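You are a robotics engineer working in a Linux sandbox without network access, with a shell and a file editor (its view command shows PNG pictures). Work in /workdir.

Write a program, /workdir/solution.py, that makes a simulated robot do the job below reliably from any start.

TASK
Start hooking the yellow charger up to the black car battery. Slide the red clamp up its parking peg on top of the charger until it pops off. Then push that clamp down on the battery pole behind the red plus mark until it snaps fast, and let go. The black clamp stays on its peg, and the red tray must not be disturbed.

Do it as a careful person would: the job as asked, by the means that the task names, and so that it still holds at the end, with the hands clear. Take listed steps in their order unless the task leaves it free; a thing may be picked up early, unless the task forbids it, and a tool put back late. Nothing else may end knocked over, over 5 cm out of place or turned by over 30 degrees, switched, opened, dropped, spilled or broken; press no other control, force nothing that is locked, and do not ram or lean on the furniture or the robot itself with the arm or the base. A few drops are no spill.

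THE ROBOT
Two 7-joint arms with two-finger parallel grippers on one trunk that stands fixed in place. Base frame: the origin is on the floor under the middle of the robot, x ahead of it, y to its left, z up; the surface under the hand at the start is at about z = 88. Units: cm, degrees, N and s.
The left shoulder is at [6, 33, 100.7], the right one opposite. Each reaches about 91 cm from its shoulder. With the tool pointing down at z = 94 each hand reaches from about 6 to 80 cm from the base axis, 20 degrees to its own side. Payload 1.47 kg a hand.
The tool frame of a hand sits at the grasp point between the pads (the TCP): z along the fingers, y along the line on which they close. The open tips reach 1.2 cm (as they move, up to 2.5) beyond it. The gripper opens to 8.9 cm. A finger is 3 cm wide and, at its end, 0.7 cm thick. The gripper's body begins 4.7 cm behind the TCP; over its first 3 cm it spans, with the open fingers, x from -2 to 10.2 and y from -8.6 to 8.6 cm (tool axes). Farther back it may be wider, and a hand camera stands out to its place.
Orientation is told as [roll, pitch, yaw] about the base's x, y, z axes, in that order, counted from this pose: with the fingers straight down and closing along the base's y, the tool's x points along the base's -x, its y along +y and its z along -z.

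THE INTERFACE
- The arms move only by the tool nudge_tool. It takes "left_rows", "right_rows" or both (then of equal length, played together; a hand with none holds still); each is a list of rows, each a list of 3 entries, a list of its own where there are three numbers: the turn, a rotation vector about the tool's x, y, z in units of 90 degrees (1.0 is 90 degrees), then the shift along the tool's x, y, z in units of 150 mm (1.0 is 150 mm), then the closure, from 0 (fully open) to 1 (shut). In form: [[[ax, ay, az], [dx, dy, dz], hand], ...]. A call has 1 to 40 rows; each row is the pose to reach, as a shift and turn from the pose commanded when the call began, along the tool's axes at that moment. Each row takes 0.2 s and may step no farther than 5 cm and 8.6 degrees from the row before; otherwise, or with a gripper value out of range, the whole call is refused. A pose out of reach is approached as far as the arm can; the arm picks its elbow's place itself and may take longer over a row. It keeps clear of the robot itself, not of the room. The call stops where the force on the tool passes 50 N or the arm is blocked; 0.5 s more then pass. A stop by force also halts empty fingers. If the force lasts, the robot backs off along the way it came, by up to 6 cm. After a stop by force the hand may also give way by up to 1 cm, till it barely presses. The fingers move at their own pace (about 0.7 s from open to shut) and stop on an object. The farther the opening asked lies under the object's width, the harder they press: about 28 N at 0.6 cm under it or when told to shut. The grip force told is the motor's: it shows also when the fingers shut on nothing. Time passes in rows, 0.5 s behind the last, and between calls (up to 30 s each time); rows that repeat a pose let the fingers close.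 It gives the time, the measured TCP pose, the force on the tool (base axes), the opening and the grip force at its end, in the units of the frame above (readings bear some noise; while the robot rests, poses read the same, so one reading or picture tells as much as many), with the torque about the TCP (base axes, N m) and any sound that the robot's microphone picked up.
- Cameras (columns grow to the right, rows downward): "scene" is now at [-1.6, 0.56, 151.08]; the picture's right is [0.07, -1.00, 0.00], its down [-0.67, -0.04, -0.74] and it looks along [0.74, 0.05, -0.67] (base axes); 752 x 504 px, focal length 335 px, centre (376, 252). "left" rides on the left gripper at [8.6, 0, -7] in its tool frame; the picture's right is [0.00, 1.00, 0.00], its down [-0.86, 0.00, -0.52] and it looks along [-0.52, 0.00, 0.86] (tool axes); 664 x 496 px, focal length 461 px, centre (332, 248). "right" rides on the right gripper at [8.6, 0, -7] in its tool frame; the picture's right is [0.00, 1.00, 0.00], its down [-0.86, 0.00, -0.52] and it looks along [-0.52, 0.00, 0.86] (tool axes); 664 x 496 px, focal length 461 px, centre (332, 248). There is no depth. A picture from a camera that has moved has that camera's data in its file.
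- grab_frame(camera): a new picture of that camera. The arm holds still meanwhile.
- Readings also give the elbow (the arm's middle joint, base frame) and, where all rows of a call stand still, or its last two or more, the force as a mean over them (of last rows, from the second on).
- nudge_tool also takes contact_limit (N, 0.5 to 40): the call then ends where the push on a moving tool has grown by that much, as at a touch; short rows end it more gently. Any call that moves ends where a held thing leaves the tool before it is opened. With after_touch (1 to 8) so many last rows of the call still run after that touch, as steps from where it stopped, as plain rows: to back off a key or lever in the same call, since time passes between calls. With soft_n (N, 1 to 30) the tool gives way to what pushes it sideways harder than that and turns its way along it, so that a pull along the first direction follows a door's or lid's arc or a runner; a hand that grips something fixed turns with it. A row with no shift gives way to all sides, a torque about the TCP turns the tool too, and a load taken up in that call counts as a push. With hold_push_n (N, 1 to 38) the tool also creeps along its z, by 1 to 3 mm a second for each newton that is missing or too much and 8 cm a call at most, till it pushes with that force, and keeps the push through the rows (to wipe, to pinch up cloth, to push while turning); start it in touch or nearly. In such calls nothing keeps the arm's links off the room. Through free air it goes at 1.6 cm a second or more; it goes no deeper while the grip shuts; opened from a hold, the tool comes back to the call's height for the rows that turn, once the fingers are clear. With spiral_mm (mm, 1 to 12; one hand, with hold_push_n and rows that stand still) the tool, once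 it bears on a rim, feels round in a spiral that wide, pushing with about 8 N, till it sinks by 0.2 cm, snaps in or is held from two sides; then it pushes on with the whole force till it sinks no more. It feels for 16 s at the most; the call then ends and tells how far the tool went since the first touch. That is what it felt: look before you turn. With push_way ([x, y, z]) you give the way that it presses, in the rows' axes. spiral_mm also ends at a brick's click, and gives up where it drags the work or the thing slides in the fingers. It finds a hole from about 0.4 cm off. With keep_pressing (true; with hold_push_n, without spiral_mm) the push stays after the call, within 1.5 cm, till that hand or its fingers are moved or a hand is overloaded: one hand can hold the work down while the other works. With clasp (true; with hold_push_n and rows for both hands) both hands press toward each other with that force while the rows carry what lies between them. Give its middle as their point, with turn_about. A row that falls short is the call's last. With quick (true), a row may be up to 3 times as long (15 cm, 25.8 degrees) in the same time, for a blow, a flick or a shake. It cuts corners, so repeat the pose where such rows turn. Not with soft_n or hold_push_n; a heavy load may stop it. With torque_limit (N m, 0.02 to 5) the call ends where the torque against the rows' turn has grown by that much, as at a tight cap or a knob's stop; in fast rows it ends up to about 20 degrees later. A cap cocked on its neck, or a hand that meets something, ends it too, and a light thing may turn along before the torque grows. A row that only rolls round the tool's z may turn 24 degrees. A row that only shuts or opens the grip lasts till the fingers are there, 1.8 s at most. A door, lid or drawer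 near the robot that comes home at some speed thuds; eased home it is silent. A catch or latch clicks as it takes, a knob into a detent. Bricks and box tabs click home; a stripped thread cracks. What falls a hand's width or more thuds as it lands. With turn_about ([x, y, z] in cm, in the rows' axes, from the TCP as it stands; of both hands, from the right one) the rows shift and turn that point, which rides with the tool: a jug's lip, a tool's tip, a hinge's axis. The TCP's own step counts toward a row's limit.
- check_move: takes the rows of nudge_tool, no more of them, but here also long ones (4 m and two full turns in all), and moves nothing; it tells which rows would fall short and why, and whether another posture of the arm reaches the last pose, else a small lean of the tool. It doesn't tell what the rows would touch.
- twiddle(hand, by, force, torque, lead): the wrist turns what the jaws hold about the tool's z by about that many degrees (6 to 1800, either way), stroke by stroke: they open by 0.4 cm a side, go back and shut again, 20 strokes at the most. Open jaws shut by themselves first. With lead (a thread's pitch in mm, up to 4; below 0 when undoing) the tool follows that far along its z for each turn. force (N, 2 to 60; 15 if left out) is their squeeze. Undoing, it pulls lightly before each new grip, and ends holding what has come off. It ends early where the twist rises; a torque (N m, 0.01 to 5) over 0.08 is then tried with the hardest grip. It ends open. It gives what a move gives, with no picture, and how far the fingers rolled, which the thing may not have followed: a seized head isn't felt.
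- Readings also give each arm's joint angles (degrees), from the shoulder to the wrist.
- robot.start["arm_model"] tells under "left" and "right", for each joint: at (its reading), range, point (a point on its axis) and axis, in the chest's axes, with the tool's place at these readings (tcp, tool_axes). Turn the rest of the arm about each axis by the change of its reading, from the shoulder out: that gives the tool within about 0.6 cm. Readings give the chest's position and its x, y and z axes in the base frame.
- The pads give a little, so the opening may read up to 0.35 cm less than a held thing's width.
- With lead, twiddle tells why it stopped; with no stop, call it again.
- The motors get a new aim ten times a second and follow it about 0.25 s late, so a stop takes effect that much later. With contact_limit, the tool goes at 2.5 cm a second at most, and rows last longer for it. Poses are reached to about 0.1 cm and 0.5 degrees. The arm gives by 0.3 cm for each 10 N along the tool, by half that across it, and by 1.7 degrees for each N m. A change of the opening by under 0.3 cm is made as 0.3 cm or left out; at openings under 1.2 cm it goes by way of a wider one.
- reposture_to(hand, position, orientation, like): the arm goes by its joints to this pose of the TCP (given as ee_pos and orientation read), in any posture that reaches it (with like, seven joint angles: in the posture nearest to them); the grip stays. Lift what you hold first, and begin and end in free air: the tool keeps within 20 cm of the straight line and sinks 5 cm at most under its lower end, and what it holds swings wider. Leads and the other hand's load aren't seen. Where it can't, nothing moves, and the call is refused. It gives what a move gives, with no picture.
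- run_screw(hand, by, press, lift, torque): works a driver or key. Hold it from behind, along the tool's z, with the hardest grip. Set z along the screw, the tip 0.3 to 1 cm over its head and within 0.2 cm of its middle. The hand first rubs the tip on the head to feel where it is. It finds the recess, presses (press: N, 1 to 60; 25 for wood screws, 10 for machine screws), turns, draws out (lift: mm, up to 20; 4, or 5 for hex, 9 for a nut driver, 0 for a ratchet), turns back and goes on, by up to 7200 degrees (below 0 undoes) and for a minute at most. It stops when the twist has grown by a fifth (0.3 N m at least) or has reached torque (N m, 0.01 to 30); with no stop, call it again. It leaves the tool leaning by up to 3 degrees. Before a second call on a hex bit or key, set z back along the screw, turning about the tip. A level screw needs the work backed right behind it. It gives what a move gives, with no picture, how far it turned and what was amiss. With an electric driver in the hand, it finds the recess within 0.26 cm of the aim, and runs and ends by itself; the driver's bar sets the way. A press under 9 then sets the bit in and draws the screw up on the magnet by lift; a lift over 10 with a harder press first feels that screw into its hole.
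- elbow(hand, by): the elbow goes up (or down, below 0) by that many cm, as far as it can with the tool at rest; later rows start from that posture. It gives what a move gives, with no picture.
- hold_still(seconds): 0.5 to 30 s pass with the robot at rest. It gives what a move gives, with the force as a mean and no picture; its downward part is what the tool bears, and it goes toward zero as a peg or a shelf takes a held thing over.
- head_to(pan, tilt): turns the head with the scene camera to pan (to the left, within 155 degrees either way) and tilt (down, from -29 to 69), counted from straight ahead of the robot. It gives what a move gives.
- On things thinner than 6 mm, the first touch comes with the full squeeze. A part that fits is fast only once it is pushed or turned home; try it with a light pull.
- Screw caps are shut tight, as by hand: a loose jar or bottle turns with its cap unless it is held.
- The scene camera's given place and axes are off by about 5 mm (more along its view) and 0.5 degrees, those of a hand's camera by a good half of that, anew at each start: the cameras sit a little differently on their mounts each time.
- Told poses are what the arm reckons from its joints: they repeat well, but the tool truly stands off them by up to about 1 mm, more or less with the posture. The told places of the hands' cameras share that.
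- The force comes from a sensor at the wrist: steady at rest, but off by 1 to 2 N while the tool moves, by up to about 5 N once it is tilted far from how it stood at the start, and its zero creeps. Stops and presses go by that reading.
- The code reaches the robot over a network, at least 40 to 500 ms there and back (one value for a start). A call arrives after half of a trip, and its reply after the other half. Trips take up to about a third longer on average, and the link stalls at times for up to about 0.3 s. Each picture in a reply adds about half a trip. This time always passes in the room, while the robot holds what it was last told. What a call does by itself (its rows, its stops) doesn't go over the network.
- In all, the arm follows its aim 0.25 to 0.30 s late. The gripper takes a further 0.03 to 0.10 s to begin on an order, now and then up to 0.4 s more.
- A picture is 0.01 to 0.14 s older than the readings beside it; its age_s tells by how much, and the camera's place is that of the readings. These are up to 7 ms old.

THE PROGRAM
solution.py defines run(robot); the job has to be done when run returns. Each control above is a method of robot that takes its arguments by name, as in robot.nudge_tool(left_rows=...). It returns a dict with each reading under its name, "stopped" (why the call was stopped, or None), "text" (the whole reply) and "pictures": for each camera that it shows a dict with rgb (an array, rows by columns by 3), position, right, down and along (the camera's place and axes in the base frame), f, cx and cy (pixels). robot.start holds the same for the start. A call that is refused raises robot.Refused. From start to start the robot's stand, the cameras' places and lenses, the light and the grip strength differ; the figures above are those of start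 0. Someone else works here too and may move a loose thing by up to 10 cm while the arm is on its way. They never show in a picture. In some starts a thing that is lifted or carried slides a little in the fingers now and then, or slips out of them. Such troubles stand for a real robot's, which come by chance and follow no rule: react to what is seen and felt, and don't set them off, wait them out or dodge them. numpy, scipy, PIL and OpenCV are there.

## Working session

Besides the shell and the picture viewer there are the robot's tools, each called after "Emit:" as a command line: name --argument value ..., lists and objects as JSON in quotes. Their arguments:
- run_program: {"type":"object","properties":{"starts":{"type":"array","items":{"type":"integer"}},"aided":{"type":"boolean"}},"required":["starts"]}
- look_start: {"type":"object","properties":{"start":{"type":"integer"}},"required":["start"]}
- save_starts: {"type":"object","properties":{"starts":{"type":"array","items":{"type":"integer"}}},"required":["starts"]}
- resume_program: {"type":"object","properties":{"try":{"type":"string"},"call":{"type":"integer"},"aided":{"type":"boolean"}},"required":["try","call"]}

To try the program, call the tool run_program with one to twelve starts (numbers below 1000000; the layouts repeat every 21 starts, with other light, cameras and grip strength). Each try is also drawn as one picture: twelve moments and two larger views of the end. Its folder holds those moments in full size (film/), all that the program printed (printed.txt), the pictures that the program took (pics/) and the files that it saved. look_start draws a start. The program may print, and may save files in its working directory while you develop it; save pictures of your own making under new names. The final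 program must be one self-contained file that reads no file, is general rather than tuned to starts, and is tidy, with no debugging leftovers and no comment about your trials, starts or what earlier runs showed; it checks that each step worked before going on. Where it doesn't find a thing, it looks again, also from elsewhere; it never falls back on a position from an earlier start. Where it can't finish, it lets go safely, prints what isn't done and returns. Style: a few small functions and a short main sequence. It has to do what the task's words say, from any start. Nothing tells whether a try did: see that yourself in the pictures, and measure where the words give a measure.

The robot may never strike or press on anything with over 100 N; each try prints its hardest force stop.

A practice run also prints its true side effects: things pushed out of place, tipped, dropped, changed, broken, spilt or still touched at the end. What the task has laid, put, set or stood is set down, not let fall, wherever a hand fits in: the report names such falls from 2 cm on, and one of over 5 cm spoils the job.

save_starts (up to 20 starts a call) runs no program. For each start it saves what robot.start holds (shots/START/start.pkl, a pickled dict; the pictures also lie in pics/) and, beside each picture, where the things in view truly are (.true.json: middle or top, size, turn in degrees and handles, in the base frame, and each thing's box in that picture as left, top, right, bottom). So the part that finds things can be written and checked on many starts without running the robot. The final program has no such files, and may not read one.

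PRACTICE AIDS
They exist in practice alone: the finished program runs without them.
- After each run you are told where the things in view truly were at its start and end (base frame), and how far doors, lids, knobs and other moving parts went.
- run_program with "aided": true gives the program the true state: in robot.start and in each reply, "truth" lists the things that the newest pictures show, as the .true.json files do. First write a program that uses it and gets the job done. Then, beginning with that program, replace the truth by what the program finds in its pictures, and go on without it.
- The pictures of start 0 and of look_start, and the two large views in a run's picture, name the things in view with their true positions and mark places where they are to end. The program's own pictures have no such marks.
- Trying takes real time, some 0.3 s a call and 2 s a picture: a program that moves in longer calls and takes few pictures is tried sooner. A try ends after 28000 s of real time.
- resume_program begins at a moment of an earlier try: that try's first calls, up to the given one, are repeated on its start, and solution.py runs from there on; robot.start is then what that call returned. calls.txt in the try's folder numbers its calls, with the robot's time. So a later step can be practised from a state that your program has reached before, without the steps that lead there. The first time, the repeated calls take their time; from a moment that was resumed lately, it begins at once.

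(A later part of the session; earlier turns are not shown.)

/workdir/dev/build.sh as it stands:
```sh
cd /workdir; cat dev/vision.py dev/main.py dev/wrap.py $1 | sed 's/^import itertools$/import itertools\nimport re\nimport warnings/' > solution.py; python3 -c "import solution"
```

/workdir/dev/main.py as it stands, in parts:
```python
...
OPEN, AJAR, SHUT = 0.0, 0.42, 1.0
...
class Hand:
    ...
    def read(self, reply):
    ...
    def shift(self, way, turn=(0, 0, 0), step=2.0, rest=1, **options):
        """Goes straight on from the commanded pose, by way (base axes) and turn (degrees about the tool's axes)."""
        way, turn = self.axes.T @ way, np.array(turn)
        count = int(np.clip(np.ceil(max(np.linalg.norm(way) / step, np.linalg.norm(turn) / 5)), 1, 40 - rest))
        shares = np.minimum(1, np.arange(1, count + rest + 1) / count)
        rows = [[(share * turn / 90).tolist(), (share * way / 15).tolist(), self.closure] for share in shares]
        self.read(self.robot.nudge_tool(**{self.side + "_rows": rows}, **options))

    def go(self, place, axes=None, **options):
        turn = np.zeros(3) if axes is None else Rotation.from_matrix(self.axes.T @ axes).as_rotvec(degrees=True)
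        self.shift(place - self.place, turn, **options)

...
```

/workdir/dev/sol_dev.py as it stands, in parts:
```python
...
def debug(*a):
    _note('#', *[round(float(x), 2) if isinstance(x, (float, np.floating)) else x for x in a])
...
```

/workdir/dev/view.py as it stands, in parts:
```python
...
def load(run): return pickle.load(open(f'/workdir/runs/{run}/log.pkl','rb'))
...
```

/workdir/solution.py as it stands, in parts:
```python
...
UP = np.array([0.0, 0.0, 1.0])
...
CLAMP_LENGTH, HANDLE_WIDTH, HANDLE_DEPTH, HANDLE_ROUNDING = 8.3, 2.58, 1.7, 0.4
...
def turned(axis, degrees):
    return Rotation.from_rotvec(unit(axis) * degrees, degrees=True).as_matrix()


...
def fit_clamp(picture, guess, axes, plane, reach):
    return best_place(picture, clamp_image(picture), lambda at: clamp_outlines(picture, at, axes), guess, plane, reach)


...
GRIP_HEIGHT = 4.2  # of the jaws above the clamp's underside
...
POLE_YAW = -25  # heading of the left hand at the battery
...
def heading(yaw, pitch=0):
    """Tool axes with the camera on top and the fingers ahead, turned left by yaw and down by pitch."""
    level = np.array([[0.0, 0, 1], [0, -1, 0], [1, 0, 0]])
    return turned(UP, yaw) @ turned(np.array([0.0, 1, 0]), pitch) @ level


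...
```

View /tmp/a.png

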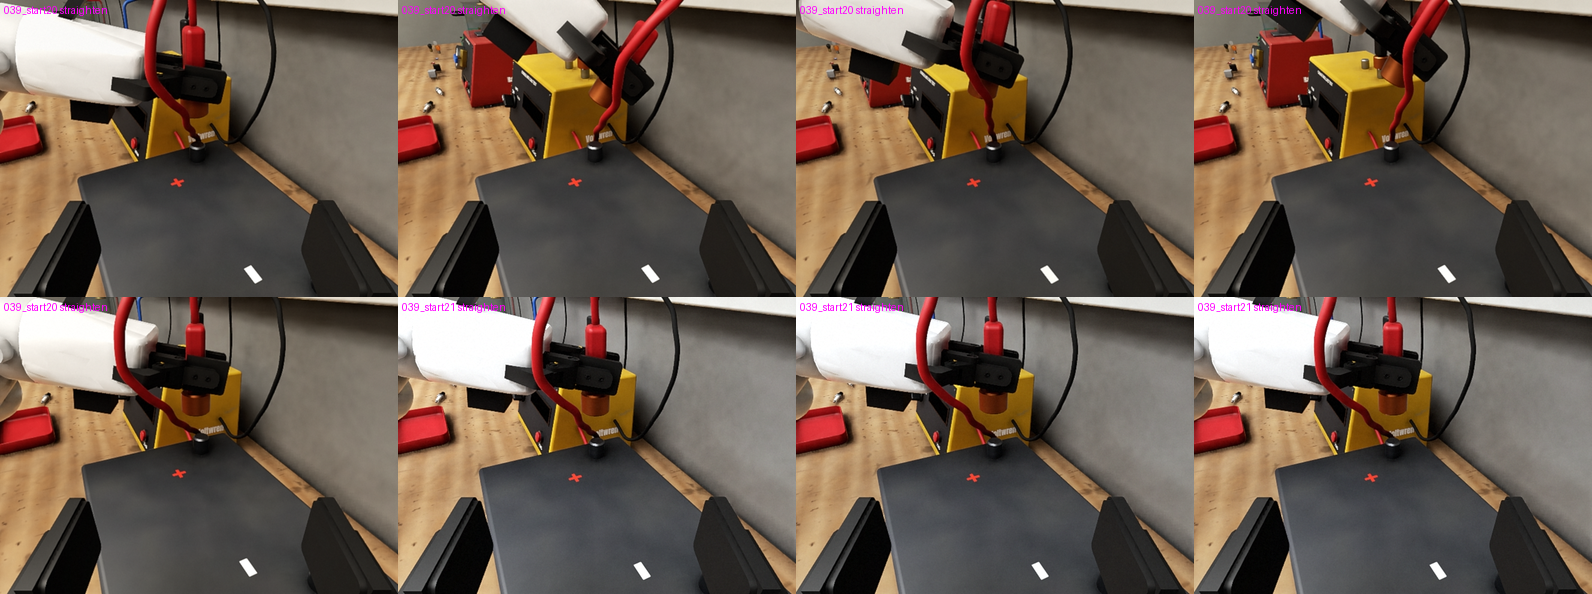

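```bash
cd /workdir && grep -A42 -m1 '^# lean' runs/039_start21/log.txt | cut -c1-150; grep -E '^# (squint|collar)' runs/039_start21/log.txt; cat > dev/t6.py <<'E'
import sys,glob,pickle; sys.path.insert(0,'.')
import numpy as np
from solution import *
from multiprocessing import Pool
axes=heading(POLE_YAW)
def job(d):
    out=[]
    try: L=pickle.load(open(d+'/log.pkl','rb'))
    except Exception: return out
    for k,e in enumerate([e for e in L if e[0]=='straighten']):
        p=e[2]; place=np.array(e[3]['left_ee_pos']); guess=place-GRIP_HEIGHT*UP
        sc=[]
        for lean in range(-40,41,4):
            leaning = turned(axes[:, 1], lean) @ axes
            start = guess + CLAMP_LENGTH / 2 * (axes[:, 0] - leaning[:, 0])
            s,at=fit_clamp(p,start,leaning,(axes[:,0],axes[:,2]),4)
            sc.append((s,lean,(place-at)@leaning[:,2],(place-at)@leaning[:,0]))
        out.append((d[5:],k,np.array(sc)))
    return out
if __name__=='__main__':
    ds=sorted(glob.glob('runs/016_*')+glob.glob('runs/024_*')+glob.glob('runs/03[34589]_*'))
    with Pool(8) as P: R=sum(P.map(job,ds),[])
    pickle.dump(R,open('/tmp/t6.pkl','wb'))
    for d,k,sc in R:
        b=sc[sc[:,0].argmax()]; o=sc[np.abs(sc[:,1]-b[1])>12]; w=o[o[:,0].argmax()]
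        if b[0]-w[0]<0.09 or abs(b[1])>10: print(d,k,b.round(2),w.round(2))
    print(len(R))
E
nproc; timeout 560 python3 dev/t6.py
```

```text
# lean 0.27 [-4.36 -0.   -0.12] 0.0
69 push_on_pole l 154.0 [68.38, -20.95, 113.88] F [0.7, -0.5, 0.0] w 2.77 [-25.0, 9.9, -0.3] T [0.06, 0.06, 0.05] q [77, 56, -53, 69, 55, -5, -11] 
70 push_on_pole l 155.7 [68.31, -20.98, 112.81] F [0.3, -0.7, 0.2] w 2.59 [-25.0, 10.0, -0.3] T [0.03, 0.02, 0.09] q [76, 56, -51, 69, 55, -7, -12] 
71 push_on_pole l 158.1 [68.26, -20.92, 112.11] F [0.4, -0.7, 1.1] w 2.59 [-25.0, 9.7, -0.3] T [0.05, 0.05, 0.07] q [76, 55, -49, 70, 55, -9, -13] ["s
# touch [ 0.28 -0.02 -0.08]
72 press_home l 159.3 [68.28, -20.96, 112.1] F [0.9, -0.4, 4.5] w 2.59 [-25.1, 9.7, 0.0] T [0.01, 0.02, 0.01] q [76, 56, -49, 70, 55, -8, -12] 
73 press_home l 160.5 [68.25, -20.9, 112.09] F [1.0, -0.8, 8.5] w 2.59 [-25.1, 9.5, -0.4] T [0.06, 0.03, 0.05] q [75, 55, -48, 70, 54, -9, -13] 
74 press_home l 161.8 [68.24, -20.9, 112.09] F [0.6, -0.4, 11.8] w 2.59 [-25.1, 9.3, -0.4] T [0.09, 0.05, 0.06] q [75, 55, -48, 70, 54, -10, -13] 
75 press_home l 163.0 [68.23, -20.88, 112.08] F [1.6, -0.4, 15.0] w 2.59 [-24.6, 9.3, -0.4] T [0.06, 0.02, 0.01] q [76, 56, -50, 70, 55, -9, -12] 
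76 press_home l 164.2 [68.23, -20.89, 112.08] F [0.9, -0.1, 19.0] w 2.55 [-25.1, 9.5, -0.3] T [0.09, 0.05, 0.07] q [75, 55, -48, 70, 55, -9, -13] 
77 press_home l 165.4 [68.22, -20.89, 112.06] F [0.5, 0.2, 22.3] w 2.55 [-25.0, 9.2, -0.4] T [0.07, 0.07, 0.05] q [75, 55, -48, 70, 54, -10, -13] 
78 press_home l 166.8 [68.25, -20.93, 111.91] F [1.8, -1.0, 24.4] w 2.55 [-25.0, 9.5, -0.2] T [0.22, -0.07, 0.05] q [75, 55, -48, 70, 55, -9, -13] 
79 press_home l 168.0 [68.24, -20.93, 111.91] F [0.3, -0.9, 28.6] w 2.55 [-25.1, 9.4, -0.2] T [0.22, 0.05, 0.09] q [75, 55, -48, 70, 54, -9, -13] 
80 press_home l 169.2 [68.24, -20.93, 111.91] F [2.5, -3.2, 31.6] w 2.55 [-25.2, 9.5, -0.2] T [0.18, -0.12, 0.08] q [75, 55, -48, 70, 54, -9, -13] 
81 press_home l 170.9 [68.27, -20.92, 111.9] F [-0.2, -1.1, 2.1] w 2.55 [-25.2, 9.3, -0.3] T [0.03, 0.05, 0.07] q [75, 55, -47, 70, 54, -10, -13] ['st
82 push_on_pole l 172.6 [68.29, -20.95, 115.88] F [0.8, -0.7, -0.1] w 2.55 [-25.2, 9.3, -0.3] T [0.06, 0.05, 0.08] q [77, 55, -55, 68, 53, -3, -9] 
# lean 0.3 [-4.38 -0.   -0.22] 0.0
84 push_on_pole l 176.1 [68.26, -21.23, 113.78] F [0.6, -0.1, -0.1] w 2.55 [-25.1, 9.3, -0.3] T [0.04, 0.04, 0.02] q [76, 56, -52, 69, 53, -6, -10] 
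85 push_on_pole l 177.7 [68.34, -21.32, 112.91] F [1.0, -0.4, 0.5] w 2.55 [-25.1, 9.3, -0.3] T [0.06, 0.09, 0.03] q [76, 56, -51, 69, 53, -7, -10] 
86 push_on_pole l 180.5 [68.27, -21.27, 111.92] F [0.8, -1.0, 1.0] w 2.55 [-25.1, 9.3, -0.3] T [0.05, 0.03, 0.07] q [75, 56, -49, 69, 53, -9, -11] ["s
# touch [ 0.07 -0.01 -0.02]
87 press_home l 181.8 [68.26, -21.32, 111.92] F [1.0, -1.1, 4.6] w 2.55 [-25.1, 9.1, -0.3] T [0.06, -0.03, 0.05] q [75, 56, -48, 69, 53, -10, -11] 
88 press_home l 183.0 [68.25, -21.32, 111.92] F [2.2, -2.2, 8.0] w 2.55 [-25.2, 8.9, -0.3] T [0.04, -0.08, 0.05] q [75, 56, -48, 69, 53, -10, -11] 
89 press_home l 184.2 [68.25, -21.3, 111.92] F [2.9, -3.8, 11.4] w 2.55 [-25.5, 9.0, -0.4] T [-0.01, -0.09, 0.01] q [74, 55, -47, 69, 52, -10, -11] 
90 press_home l 185.7 [68.24, -21.29, 111.92] F [3.6, -4.0, 14.9] w 2.55 [-25.0, 8.9, -0.3] T [0.04, -0.08, -0.02] q [75, 56, -49, 69, 53, -10, -10] 
91 press_home l 186.9 [68.22, -21.27, 111.92] F [4.0, -4.6, 18.5] w 2.55 [-25.0, 8.6, -0.4] T [0.01, -0.08, 0.0] q [75, 56, -48, 69, 53, -10, -10] 
92 press_home l 188.1 [68.26, -21.3, 111.91] F [2.9, -5.1, 22.0] w 2.55 [-25.2, 9.3, -0.2] T [0.06, -0.08, 0.08] q [75, 56, -49, 69, 53, -9, -10] 
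93 press_home l 189.3 [68.24, -21.29, 111.92] F [3.0, -5.2, 25.8] w 2.55 [-25.2, 9.1, -0.3] T [0.08, -0.09, 0.04] q [75, 56, -48, 69, 53, -10, -11] 
94 press_home l 190.6 [68.23, -21.27, 111.92] F [4.0, -5.5, 30.1] w 2.55 [-25.1, 8.9, -0.4] T [0.1, -0.11, -0.03] q [75, 56, -48, 69, 53, -10, -10] 
95 press_home l 191.8 [68.23, -21.28, 111.91] F [4.9, -6.2, 33.4] w 2.55 [-25.0, 9.0, -0.3] T [0.06, -0.08, -0.03] q [75, 56, -49, 69, 53, -9, -10] 
96 press_home l 193.5 [68.27, -21.28, 111.91] F [-0.1, -0.9, 2.7] w 2.55 [-25.3, 9.0, -0.3] T [0.0, 0.03, 0.04] q [75, 56, -48, 70, 52, -10, -10] ['st
97 push_on_pole l 195.2 [68.29, -21.28, 115.84] F [0.5, -0.5, -0.4] w 2.55 [-25.2, 9.1, -0.2] T [0.04, 0.03, 0.08] q [77, 55, -55, 67, 52, -4, -7] 
# lean 0.31 [-4.36 -0.   -0.22] 0.0
99 push_on_pole l 198.6 [68.56, -20.78, 113.83] F [0.6, 0.0, -0.2] w 2.55 [-25.2, 9.1, -0.3] T [0.03, 0.04, 0.0] q [75, 54, -50, 69, 51, -8, -10] 
100 push_on_pole l 200.2 [68.52, -20.71, 112.87] F [0.8, -0.5, 0.4] w 2.55 [-25.2, 9.1, -0.3] T [0.05, 0.07, 0.04] q [74, 54, -47, 70, 51, -9, -11] 
101 push_on_pole l 202.1 [68.5, -20.9, 112.2] F [0.5, -1.9, 0.4] w 2.55 [-25.3, 9.1, -0.4] T [0.06, 0.06, 0.15] q [74, 55, -47, 70, 51, -10, -10] ["st
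# touch [0.37 0.16 0.03]
102 press_home l 203.4 [68.5, -20.86, 112.08] F [0.1, -3.5, 2.4] w 2.55 [-25.3, 9.0, -0.5] T [-0.06, 0.09, 0.04] q [74, 54, -46, 70, 51, -11, -11] 
103 press_home l 204.6 [68.48, -20.85, 112.07] F [0.4, -3.9, 6.0] w 2.55 [-25.3, 8.7, -0.5] T [-0.05, 0.09, 0.03] q [73, 54, -45, 70, 50, -11, -11] 
104 press_home l 205.8 [68.49, -20.87, 112.06] F [0.5, -3.2, 9.4] w 2.55 [-25.5, 8.9, -0.3] T [-0.02, 0.12, -0.01] q [73, 54, -45, 70, 50, -11, -11] 
105 press_home l 207.1 [68.47, -20.86, 112.05] F [0.3, -3.3, 13.4] w 2.55 [-25.0, 8.7, -0.3] T [-0.01, 0.16, 0.02] q [74, 55, -47, 70, 51, -11, -10] 
106 press_home l 208.3 [68.48, -20.84, 112.04] F [0.9, -3.4, 16.3] w 2.55 [-25.2, 8.7, -0.6] T [-0.04, 0.09, 0.0] q [74, 55, -46, 70, 51, -11, -10] 
107 press_home l 209.5 [68.51, -20.89, 112.04] F [0.7, -3.0, 19.7] w 2.55 [-25.3, 9.2, -0.3] T [-0.03, 0.1, 0.04] q [74, 55, -46, 70, 51, -10, -10] 
# squint 0.06 0.1
# collar [ 79.24  11.99 109.53] mark [ 64.25 -23.84 105.84] pole [ 68.19 -20.86 107.47] squint 0.1 displaced [ 0.09 -0.04 -0.2 ]
# squint 0.06 0.05
# collar [ 78.03  16.35 107.53] mark [ 64.49 -23.81 105.68] pole [ 68.21 -20.92 107.47] squint 0.05 displaced [ 0.04 -0.02 -0.22]
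2
033_start59 0 [0.22 4.   0.55 3.98] [  0.14 -32.     2.66   7.36]
035_start9 0 [ 0.25 40.    2.65  5.23] [ 0.2  -4.    0.36  4.11]
035_start9 1 [  0.21 -28.     0.34   4.07] [  0.18 -12.     0.31   5.19]
035_start9 2 [ 0.22 40.    2.74  5.21] [0.22 0.   0.32 4.02]
035_start9 3 [  0.24 -24.     0.45   3.88] [ 0.17 -8.    0.53  5.83]
038_start16 0 [ 0.28 20.    1.36  7.43] [ 0.13 36.    2.23  5.14]
039_start13 0 [ 0.27 16.    0.08  6.76] [ 0.14  0.   -0.82  6.62]
039_start16 0 [ 0.21  4.   -0.38  4.49] [  0.14 -12.     0.45   0.21]
039_start20 0 [ 0.2  40.    3.15  4.89] [ 0.18 -8.    0.71  0.83]
039_start20 1 [  0.19 -32.     0.02   4.01] [ 0.16 -8.    0.53  5.71]
039_start20 2 [ 0.17 16.    2.04  6.78] [ 0.16 -8.    1.59  0.73]
039_start20 3 [  0.2  -16.     0.01   5.85] [ 0.16  4.   -1.93  1.21]
039_start23 0 [0.24 0.   0.2  4.58] [  0.15 -40.     2.21   5.16]
039_start6 0 [0.23 4.   0.24 4.38] [  0.16 -12.     1.2    4.39]
79
```

```bash
cd /workdir && grep -E '^(81|96|10[89]|11[01]) ' runs/039_start21/log.txt; grep -B3 -A2 blocked runs/039_start6/log.txt | cut -c1-330; grep -c blocked runs/0[123]*/log.txt | grep -v ':0'; for r in runs/01[568]_* runs/024_* runs/03[3-9]_*; do grep snap $r/log.txt 2>/dev/null | sed "s|.*F \[\([^]]*\)\].*|${r#runs/} \1|"; done | sort -t, -k3 -n | tail -12
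```

```text
81 press_home l 170.9 [68.27, -20.92, 111.9] F [-0.2, -1.1, 2.1] w 2.55 [-25.2, 9.3, -0.3] T [0.03, 0.05, 0.07] q [75, 55, -47, 70, 54, -10, -13] ['stopped in row 3 (left hand): the arm was blocked; the commanded pose is now the measured one']
96 press_home l 193.5 [68.27, -21.28, 111.91] F [-0.1, -0.9, 2.7] w 2.55 [-25.3, 9.0, -0.3] T [0.0, 0.03, 0.04] q [75, 56, -48, 70, 52, -10, -10] ['stopped in row 3 (left hand): the arm was blocked; the commanded pose is now the measured one']
108 press_home l 210.7 [68.5, -20.93, 111.93] F [3.3, -6.5, 23.7] w 2.55 [-25.4, 8.9, -0.2] T [-0.04, 0.05, 0.07] q [74, 55, -46, 70, 50, -11, -11] ['heard: snap']
109 press_home l 212.3 [68.52, -20.96, 111.93] F [-2.2, -0.4, 9.4] w 2.55 [-25.4, 9.3, -0.0] T [-0.24, -0.55, 0.06] q [74, 55, -47, 70, 50, -10, -10] 
110 press_home l 213.6 [68.52, -20.95, 111.93] F [-3.1, 0.5, 7.1] w 2.55 [-25.3, 9.6, -0.1] T [0.14, 0.15, -0.01] q [74, 55, -47, 70, 51, -10, -10] 
111 press_home l 214.6 [68.52, -20.95, 111.93] F [-1.5, 0.1, 4.2] w 2.55 [-25.3, 9.7, -0.2] T [0.2, 0.0, -0.07] q [74, 55, -47, 70, 51, -9, -10] 
71 press_home l 159.8 [68.94, -21.03, 111.99] F [-1.5, -4.7, 21.3] w 2.57 [-25.1, 15.4, -0.1] T [-0.1, -0.24, 0.23] q [76, 55, -53, 69, 48, 0, -5] 
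72 press_home l 161.2 [68.99, -21.04, 111.98] F [-3.4, -3.6, 24.5] w 2.57 [-25.3, 15.7, -0.1] T [-0.05, -0.14, 0.25] q [75, 55, -53, 68, 48, 0, -5] 
73 press_home l 162.6 [68.96, -21.03, 111.98] F [-2.5, -3.5, 28.0] w 2.57 [-25.3, 15.4, -0.1] T [-0.07, -0.15, 0.25] q [75, 55, -53, 69, 48, 0, -5] 
74 press_home l 164.5 [68.92, -21.13, 111.89] F [-5.1, -2.0, -0.5] w 2.57 [-25.2, 15.3, 0.4] T [0.04, -0.24, 0.25] q [75, 55, -52, 69, 47, 0, -5] ['heard: snap', 'stopped in row 3 (left hand): the arm was blocked; the commanded pose is now the measured one']
75 let_go l 166.7 [69.02, -21.12, 111.81] F [-2.4, -1.3, -0.9] w 5.16 [-25.2, 15.3, 0.4] T [0.0, -0.24, 0.28] q [75, 55, -52, 69, 47, 0, -5] 
76 let_go l 169.3 [64.51, -18.97, 111.2] F [-1.8, -1.3, -0.7] w 5.13 [-24.9, 10.1, 0.1] T [0.0, -0.22, 0.28] q [80, 45, -43, 85, 47, -18, -12] 
runs/035_start2/log.txt:1
runs/038_start13/log.txt:1
runs/038_start17/log.txt:1
runs/038_start18/log.txt:1
runs/038_start19/log.txt:1
runs/039_start19/log.txt:1
runs/039_start20/log.txt:1
runs/039_start21/log.txt:2
runs/039_start23/log.txt:1
runs/039_start6/log.txt:1
039_start11 2.6, -0.5, 28.7
016_start37 1.5, -4.4, 29.3
034_start1 4.2, -1.8, 29.3
016_start34 2.7, -1.5, 29.6
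016_start36 3.4, -3.7, 29.7
016_start44 4.2, -3.7, 29.7
018_start32 2.0, 1.6, 29.8
015_start27 6.4, -3.7, 30.0
039_start20 -1.8, -1.7, 30.4
015_start32 1.5, -2.3, 30.7
039_start22 5.1, -1.6, 30.9
018_start37 3.9, -3.4, 31.6
```

```bash
cd /workdir && grep -B1 blocked runs/03[589]*/log.txt | cut -c1-125,190-300 | grep -v '^--'; cat > dev/x3.py <<'E'

def hook_up(left, right):
    left.closure = SHUT
    for n in (15, 25, 32, 38):
        way = (left.axes.T @ -UP).tolist()
        r = left.robot.nudge_tool(left_rows=[[[0,0,0],[0,0,0],1]]*10, hold_push_n=n, push_way=way)
        left.read(r)
        debug(n, r.get('left_mean force'), [l for l in r['text'].splitlines() if not l.startswith(('left_','right_','chest','head'))])
    left.shift(np.zeros(3), rest=3)
E
sh dev/build.sh dev/x3.py; sed -n '69,73p' runs/039_start21/calls.txt
```

```text
runs/035_start2/log.txt-44 measure l 101.4 [58.84, -18.69, 114.91] F [1.3, -3.1, -1.7] w 8.87 [-24.8, 9.9, -0.1] T [-0.01, -0
runs/035_start2/log.txt:46 watch_pole r 106.2 [59.81, -33.98, 114.59] F [-0.6, 0.0, 0.1] w 8.87 [63.3, 0.0, -0.1] T [-0.01, -rearm leant on something, up to 24 N', 'stopped in row 11 (right hand): the arm was blocked; the commanded pose
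runs/038_start13/log.txt-45 measure l 89.7 [59.1, -19.17, 114.06] F [0.5, -0.9, -0.3] w 8.84 [-24.9, 9.9, -0.2] T [-0.02, -0.
runs/038_start13/log.txt:47 watch_pole r 93.2 [59.58, -33.7, 114.39] F [0.1, 0.2, 0.1] w 8.87 [63.7, -0.1, -0.4] T [0.03, -0.rm leant on something, up to 26 N', 'stopped in row 12 (right hand): the arm was blocked; the commanded pose is
runs/038_start17/log.txt-45 measure l 102.8 [58.9, -18.72, 114.29] F [0.1, 0.4, 0.2] w 8.89 [-24.9, 9.9, 0.2] T [-0.02, 0.01,
runs/038_start17/log.txt:47 watch_pole r 106.5 [59.68, -33.73, 114.48] F [3.4, 3.5, 0.9] w 8.89 [63.6, -0.1, -0.4] T [-0.17, earm leant on something, up to 15 N', 'stopped in row 12 (right hand): the arm was blocked (forearm on somethin
runs/038_start18/log.txt-72 press_home l 183.5 [74.19, -16.32, 111.97] F [-0.9, -5.0, 29.9] w 2.57 [-24.7, 9.5, 0.0] T [0.44,
runs/038_start18/log.txt:73 press_home l 185.5 [74.21, -16.32, 111.84] F [-2.0, -5.1, 4.7] w 2.57 [-24.8, 9.5, 0.1] T [0.34, topped in row 3 (left hand): the arm was blocked; the commanded pose is now the measured one']
runs/038_start19/log.txt-45 measure l 86.2 [58.98, -18.74, 114.53] F [-0.3, 0.9, -0.1] w 8.88 [-24.8, 9.8, 0.3] T [0.01, -0.0
runs/038_start19/log.txt:47 watch_pole r 89.5 [60.02, -33.8, 114.25] F [-0.2, -0.7, 0.0] w 8.88 [61.7, 0.0, 0.0] T [0.0, -0.0m leant on something, up to 21 N', 'stopped in row 12 (right hand): the arm was blocked; the commanded pose is 
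runs/039_start19/log.txt-45 measure l 85.3 [58.95, -18.72, 114.36] F [0.2, 0.7, -0.4] w 8.88 [-25.1, 9.9, 0.1] T [-0.02, -0.0
runs/039_start19/log.txt:47 watch_pole r 88.6 [60.34, -34.04, 114.05] F [-0.1, -0.5, 0.4] w 8.88 [63.5, -0.2, -0.4] T [-0.06,rearm leant on something, up to 15 N', 'stopped in row 12 (right hand): the arm was blocked (forearm on somethi
runs/039_start20/log.txt-45 measure l 101.9 [59.08, -18.85, 113.81] F [-0.6, -1.3, -1.4] w 8.88 [-25.0, 10.0, -0.3] T [-0.05,
runs/039_start20/log.txt:47 watch_pole r 105.8 [59.52, -33.62, 114.26] F [-0.5, -0.2, 0.0] w 8.88 [62.0, -0.2, -0.3] T [0.0, orearm leant on something, up to 13 N', 'stopped in row 12 (right hand): the arm was blocked; the commanded pos
runs/039_start21/log.txt-80 press_home l 169.2 [68.24, -20.93, 111.91] F [2.5, -3.2, 31.6] w 2.55 [-25.2, 9.5, -0.2] T [0.18,
runs/039_start21/log.txt:81 press_home l 170.9 [68.27, -20.92, 111.9] F [-0.2, -1.1, 2.1] w 2.55 [-25.2, 9.3, -0.3] T [0.03,  (left hand): the arm was blocked; the commanded pose is now the measured one']
runs/039_start21/log.txt-95 press_home l 191.8 [68.23, -21.28, 111.91] F [4.9, -6.2, 33.4] w 2.55 [-25.0, 9.0, -0.3] T [0.06,
runs/039_start21/log.txt:96 press_home l 193.5 [68.27, -21.28, 111.91] F [-0.1, -0.9, 2.7] w 2.55 [-25.3, 9.0, -0.3] T [0.0,  (left hand): the arm was blocked; the commanded pose is now the measured one']
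runs/039_start23/log.txt-49 measure l 113.8 [58.95, -18.74, 114.21] F [0.6, -0.1, 0.7] w 8.89 [-25.2, 10.1, -0.0] T [0.07, 0.
runs/039_start23/log.txt:51 watch_pole r 117.5 [59.57, -33.59, 114.53] F [-0.1, 0.0, 0.6] w 8.89 [63.3, -0.1, -0.2] T [-0.01,orearm leant on something, up to 13 N', 'stopped in row 11 (right hand): the arm was blocked; the commanded pos
runs/039_start6/log.txt-73 press_home l 162.6 [68.96, -21.03, 111.98] F [-2.5, -3.5, 28.0] w 2.57 [-25.3, 15.4, -0.1] T [-0.0
runs/039_start6/log.txt:74 press_home l 164.5 [68.92, -21.13, 111.89] F [-5.1, -2.0, -0.5] w 2.57 [-25.2, 15.3, 0.4] T [0.04,opped in row 3 (left hand): the arm was blocked; the commanded pose is now the measured one']
69 154.0 s nudge_tool
70 155.7 s nudge_tool
71 158.1 s nudge_tool
72 159.3 s nudge_tool
73 160.5 s nudge_tool
```

Emit:
resume_program --try "039_start21" --call 86

```text
start 21: the program ran to its end; ended at 194 s after 5 calls; force stops 0; side effects: booster plus is still touched; picture: runs/040_start21/film.png
truly, at the start (base frame, cm): plus clamp peg middle [79.6, 12.0, 108.0], turned -90.0 degrees; battery plus pole middle [68.6, -21.0, 106.5], turned -90.0 degrees; minus clamp middle [79.6, 4.0, 113.3], turned -90.0 degrees; parts tray middle [42.6, 32.0, 89.5], turned -86.0 degrees; chamber air valve middle [59.0, 60.4, 101.8], turned to -0.0 degrees (shut 0.0, open 90.0)
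truly, at the end (base frame, cm): plus clamp peg middle [79.6, 12.0, 108.0], turned -90.0 degrees; battery plus pole middle [68.6, -21.0, 106.5], turned -90.0 degrees; minus clamp middle [79.6, 4.0, 113.3], turned -90.0 degrees; parts tray middle [42.6, 32.0, 89.5], turned -86.0 degrees; plus clamp middle [68.2, -21.1, 111.8], turned -115.0 degrees; plus lead middle [67.5, -18.3, 109.1]; minus lead middle [82.1, -8.1, 112.9]; load test key middle [67.7, 6.0, 94.2], slid to -0.0 (shut 0.0, open 0.4)
truly, parts that move: chamber air valve turns from 0 (shut) to 90 (open) degrees: -0 at the start, -0 to -0 on the way, -0 at the end; charger mode switch turns from 0 (shut) to 120 (open) degrees: 0 at the start, 0 to 0 on the way, 0 at the end; load test key slides from 0 (shut) to 4 (open) mm: -0 at the start, -0 to -0 on the way, -0 at the end; ignition key slides from 0 (shut) to 4 (open) mm: -0 at the start, -0 to -0 on the way, -0 at the end; spark chamber hood turns from 0 (shut) to 88 (open) degrees: -0 at the start, -0 to -0 on the way, -0 at the end
The red clamp is fast on the plus pole.
```

```bash
cd /workdir && cat runs/040*/log.txt
```

```text
1 hook_up l 183.2 [68.22, -21.25, 111.92] F [0.0, -0.8, 14.9] w 2.55 [-25.2, 8.3, -0.4] T [0.12, 0.1, 0.04] q [75, 56, -47, 69, 53, -11, -11] 
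# 15 [0.45, -0.91, 12.05] ['t: 183.2', "left joints allow a turn about the tool's z of: [300.0, -210.0]", 'stops so far: 1']
2 hook_up l 185.8 [68.13, -21.21, 111.95] F [1.8, -1.7, 25.2] w 2.55 [-25.3, 7.3, -0.5] T [0.13, 0.03, 0.03] q [74, 55, -45, 70, 52, -13, -11] 
# 25 [1.62, -1.49, 23.01] ['t: 185.8', "left joints allow a turn about the tool's z of: [310.0, -210.0]", 'stops so far: 1']
3 hook_up l 188.9 [68.14, -21.16, 111.95] F [0.3, -0.9, 1.0] w 2.55 [-25.3, 6.8, -0.7] T [0.07, 0.07, 0.08] q [73, 55, -44, 70, 51, -15, -11] ['stopped in row 10 (left hand): the arm was blocked; the commanded pose is now the measured one']
# 32 [2.28, -2.64, 30.24] ['t: 188.9', "left joints allow a turn about the tool's z of: [360.0, -290.0]", 'stops so far: 2', 'stopped in row 10 (left hand): the arm was blocked; the commanded pose is now the measured one']
4 hook_up l 192.0 [68.08, -21.03, 111.9] F [0.0, -0.4, 2.2] w 2.55 [-25.4, 3.5, -1.1] T [0.03, 0.05, 0.0] q [70, 55, -39, 70, 48, -21, -11] ['stopped in row 10 (left hand): the arm was blocked; the commanded pose is now the measured one']
# 38 [1.72, -0.61, 25.27] ['t: 192.0', "left joints allow a turn about the tool's z of: [360.0, -320.0]", 'stops so far: 3', 'stopped in row 10 (left hand): the arm was blocked; the commanded pose is now the measured one']
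5 hook_up l 193.4 [68.1, -21.01, 111.91] F [-0.4, -1.1, 2.6] w 2.55 [-25.4, 3.5, -1.2] T [0.0, 0.03, 0.03] q [70, 55, -39, 70, 48, -21, -11] 
```

```bash
cd /workdir && grep -l leant runs/*/log.txt | tr '\n' ' '; grep -h -E '(survey|watch_pole) r' runs/039_start19/log.txt runs/039_start20/log.txt runs/033_start5[789]/log.txt runs/033_start48/log.txt| cut -c1-330; cat > dev/x3.py <<'E'

def hook_up(left, right):
    left.closure = SHUT
    spot, axes, free = left.place, left.axes, left.force - [0, 0, 0.5]
    for _ in range(14):
        load = (left.force - free) @ UP
        if load > 26: break
        left.go(np.r_[spot[:2], left.place[2] - 0.4], axes, step=0.25)
    way = left.axes.T @ (-1.4 * UP)
    rows = [[[0,0,0], (min(1, k / 6) * way / 15).tolist(), 1] for k in range(1, 12)]
    r = left.robot.nudge_tool(left_rows=rows)
    debug(r.get('left_mean force'), [l for l in r['text'].splitlines() if not l.startswith(('left_','right_','chest','head'))])
    left.shift(np.zeros(3), rest=3)
E
sh dev/build.sh dev/x3.py
```

```text
runs/035_start2/log.txt runs/038_start13/log.txt runs/038_start15/log.txt runs/038_start17/log.txt runs/038_start19/log.txt runs/039_start11/log.txt runs/039_start19/log.txt runs/039_start20/log.txt runs/039_start23/log.txt 1 survey r 3.4 [50.03, -26.04, 123.91] F [-1.1, -0.3, 0.2] w 8.88 [14.9, -0.3, 0.1] T [-0.02, 0.04, 0.0] q [-12, -45, 19, 141, 131, 17, -118] 
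11 watch_pole r 18.0 [60.58, -34.4, 113.66] F [-0.3, -0.4, 0.1] w 8.88 [64.9, 0.1, 0.3] T [-0.02, 0.01, 0.0] q [-14, 10, -15, 111, 89, 95, -120] 
35 survey r 73.9 [49.94, -25.95, 124.04] F [-0.3, -0.5, 0.4] w 8.88 [14.9, 0.1, -0.0] T [-0.02, 0.05, 0.06] q [20, -38, -14, 157, -12, -29, 1] 
47 watch_pole r 88.6 [60.34, -34.04, 114.05] F [-0.1, -0.5, 0.4] w 8.88 [63.5, -0.2, -0.4] T [-0.06, 0.03, 0.01] q [93, -103, -69, 117, -32, 41, -52] ['the right forearm leant on something, up to 15 N', 'stopped in row 12 (right hand): the arm was blocked (forearm on something outside); the commanded pose is now the measured one
1 survey r 3.6 [49.99, -26.08, 123.98] F [-0.4, -0.7, 0.2] w 8.88 [14.9, 0.1, 0.2] T [-0.02, 0.03, 0.09] q [-6, -43, 15, 140, 133, 13, -124] 
11 watch_pole r 21.8 [60.22, -33.98, 113.71] F [-0.1, 0.2, 0.2] w 8.88 [65.0, 0.1, 0.0] T [-0.04, 0.0, -0.03] q [-5, 9, -25, 112, 90, 96, -121] 
35 survey r 87.8 [50.01, -25.94, 124.01] F [-0.1, -0.6, -0.1] w 8.88 [14.9, -0.0, -0.0] T [-0.01, -0.03, 0.09] q [21, -38, -15, 157, -11, -30, 0] 
47 watch_pole r 105.8 [59.52, -33.62, 114.26] F [-0.5, -0.2, 0.0] w 8.88 [62.0, -0.2, -0.3] T [0.0, -0.02, -0.03] q [91, -103, -69, 121, -35, 39, -49] ['the right forearm leant on something, up to 13 N', 'stopped in row 12 (right hand): the arm was blocked; the commanded pose is now the measured one']
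78 survey r 189.1 [50.01, -26.0, 124.06] F [-0.2, -0.4, 0.5] w 8.88 [14.7, -0.0, 0.0] T [-0.02, 0.06, 0.06] q [21, -38, -15, 157, -11, -30, 0] 
90 watch_pole r 208.9 [60.13, -33.99, 113.67] F [-0.2, -0.1, 0.3] w 8.88 [65.2, 0.0, -0.0] T [-0.02, 0.01, -0.02] q [93, -102, -69, 117, -30, 43, -54] 
1 survey r 3.5 [49.99, -26.07, 123.97] F [0.1, 7.3, 0.7] w 8.87 [15.1, 0.0, 0.0] T [-0.08, 0.1, -1.08] q [-22, -48, 25, 143, 126, 23, -108] 
11 watch_pole r 19.5 [60.1, -34.36, 114.38] F [-1.7, 5.7, -0.4] w 8.87 [64.7, 0.2, -0.1] T [-0.03, -0.01, -0.63] q [-26, 8, -2, 111, 88, 93, -120] 
1 survey r 3.4 [50.02, -26.03, 123.98] F [0.6, 1.6, 1.6] w 8.89 [14.8, -0.0, 0.1] T [-0.06, 0.22, -0.18] q [-13, -45, 20, 141, 130, 17, -117] 
11 watch_pole r 18.9 [65.9, -33.89, 113.89] F [-1.7, 1.2, 1.1] w 8.89 [65.0, 0.3, 0.0] T [-0.17, 0.07, -0.3] q [-18, 18, -8, 100, 91, 92, -118] 
1 survey r 3.6 [49.95, -26.03, 123.98] F [-0.5, -0.3, 0.3] w 8.87 [15.0, -0.1, -0.1] T [-0.01, 0.04, 0.04] q [-5, -43, 14, 140, 134, 13, -125] 
11 watch_pole r 21.1 [60.46, -34.07, 113.91] F [-0.6, 0.1, 0.5] w 8.87 [65.0, -0.0, 0.2] T [-0.06, 0.02, -0.05] q [-4, 10, -26, 111, 91, 96, -120] 
1 survey r 3.5 [49.94, -26.0, 124.03] F [0.2, 0.1, 0.6] w 8.89 [15.1, -0.0, -0.0] T [0.0, 0.11, 0.01] q [-6, -43, 15, 140, 133, 14, -124] 
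11 watch_pole r 19.6 [59.97, -39.38, 114.67] F [-0.2, -0.2, 0.2] w 8.89 [65.0, 0.0, 0.0] T [0.01, 0.08, 0.0] q [-8, 14, -30, 105, 90, 104, -119] 
```

Emit:
resume_program --try "039_start21" --call 86

```text
start 21: the program ran to its end; ended at 195 s after 10 calls; force stops 0; side effects: booster plus is still touched; picture: runs/041_start21/film.png
truly, at the start (base frame, cm): plus clamp peg middle [79.6, 12.0, 108.0], turned -90.0 degrees; battery plus pole middle [68.6, -21.0, 106.5], turned -90.0 degrees; minus clamp middle [79.6, 4.0, 113.3], turned -90.0 degrees; parts tray middle [42.6, 32.0, 89.5], turned -86.0 degrees; chamber air valve middle [59.0, 60.4, 101.8], turned to -0.0 degrees (shut 0.0, open 90.0)
truly, at the end (base frame, cm): plus clamp peg middle [79.6, 12.0, 108.0], turned -90.0 degrees; battery plus pole middle [68.6, -21.0, 106.5], turned -90.0 degrees; minus clamp middle [79.6, 4.0, 113.3], turned -90.0 degrees; parts tray middle [42.6, 32.0, 89.5], turned -86.0 degrees; plus clamp middle [68.3, -21.3, 111.8], turned -115.0 degrees; plus lead middle [67.8, -18.6, 109.1]; minus lead middle [82.1, -8.1, 112.9]; load test key middle [67.7, 6.0, 94.2], slid to -0.0 (shut 0.0, open 0.4)
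truly, parts that move: chamber air valve turns from 0 (shut) to 90 (open) degrees: -0 at the start, -0 to -0 on the way, -0 at the end; load test key slides from 0 (shut) to 4 (open) mm: -0 at the start, -0 to -0 on the way, -0 at the end
The red clamp is fast on the plus pole.
```

```bash
cd /workdir && cat runs/041*/log.txt
```

```text
1 hook_up l 181.8 [68.27, -21.32, 111.91] F [1.0, -1.1, 4.6] w 2.55 [-25.1, 9.1, -0.3] T [0.06, -0.03, 0.05] q [75, 56, -48, 69, 53, -10, -11] 
2 hook_up l 183.0 [68.23, -21.28, 111.91] F [0.4, -2.0, 8.4] w 2.55 [-25.3, 9.0, -0.3] T [0.08, 0.05, 0.08] q [75, 56, -48, 69, 53, -10, -11] 
3 hook_up l 184.2 [68.19, -21.27, 111.91] F [0.5, -2.1, 11.9] w 2.55 [-25.3, 8.7, -0.4] T [0.09, 0.08, 0.07] q [75, 56, -47, 69, 53, -10, -11] 
4 hook_up l 185.7 [68.23, -21.28, 111.91] F [0.5, -2.1, 15.4] w 2.55 [-25.0, 9.2, -0.4] T [0.14, 0.05, 0.03] q [75, 56, -49, 69, 53, -9, -10] 
5 hook_up l 186.9 [68.2, -21.26, 111.91] F [1.6, -4.2, 19.0] w 2.55 [-25.2, 8.8, -0.5] T [0.06, 0.02, 0.02] q [75, 56, -48, 69, 53, -10, -11] 
6 hook_up l 188.1 [68.23, -21.29, 111.9] F [1.0, -5.1, 21.6] w 2.55 [-25.1, 9.3, -0.2] T [0.08, 0.02, 0.04] q [75, 56, -49, 69, 53, -9, -10] 
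7 hook_up l 189.3 [68.21, -21.27, 111.91] F [1.2, -4.8, 25.6] w 2.55 [-25.0, 9.0, -0.3] T [0.1, 0.04, 0.07] q [75, 56, -49, 69, 53, -10, -10] 
8 hook_up l 190.6 [68.22, -21.26, 111.91] F [0.8, -5.8, 30.2] w 2.55 [-25.3, 9.1, -0.5] T [0.11, 0.04, 0.08] q [75, 56, -47, 69, 52, -10, -11] 
9 hook_up l 193.9 [68.2, -21.28, 111.5] F [0.1, -0.5, 2.4] w 2.55 [-25.3, 7.7, -0.2] T [0.05, 0.05, 0.03] q [74, 56, -45, 70, 51, -13, -11] ['stopped in row 11 (left hand): the arm was blocked; the commanded pose is now the measured one']
# [3.97, -7.21, 38.19] ['t: 193.9', "left joints allow a turn about the tool's z of: [310.0, -210.0]", 'stops so far: 2', 'stopped in row 11 (left hand): the arm was blocked; the commanded pose is now the measured one']
10 hook_up l 195.3 [68.21, -21.28, 111.5] F [0.1, -1.1, 2.9] w 2.55 [-25.3, 7.7, -0.3] T [0.05, 0.08, 0.04] q [74, 56, -45, 70, 51, -13, -11] 
```

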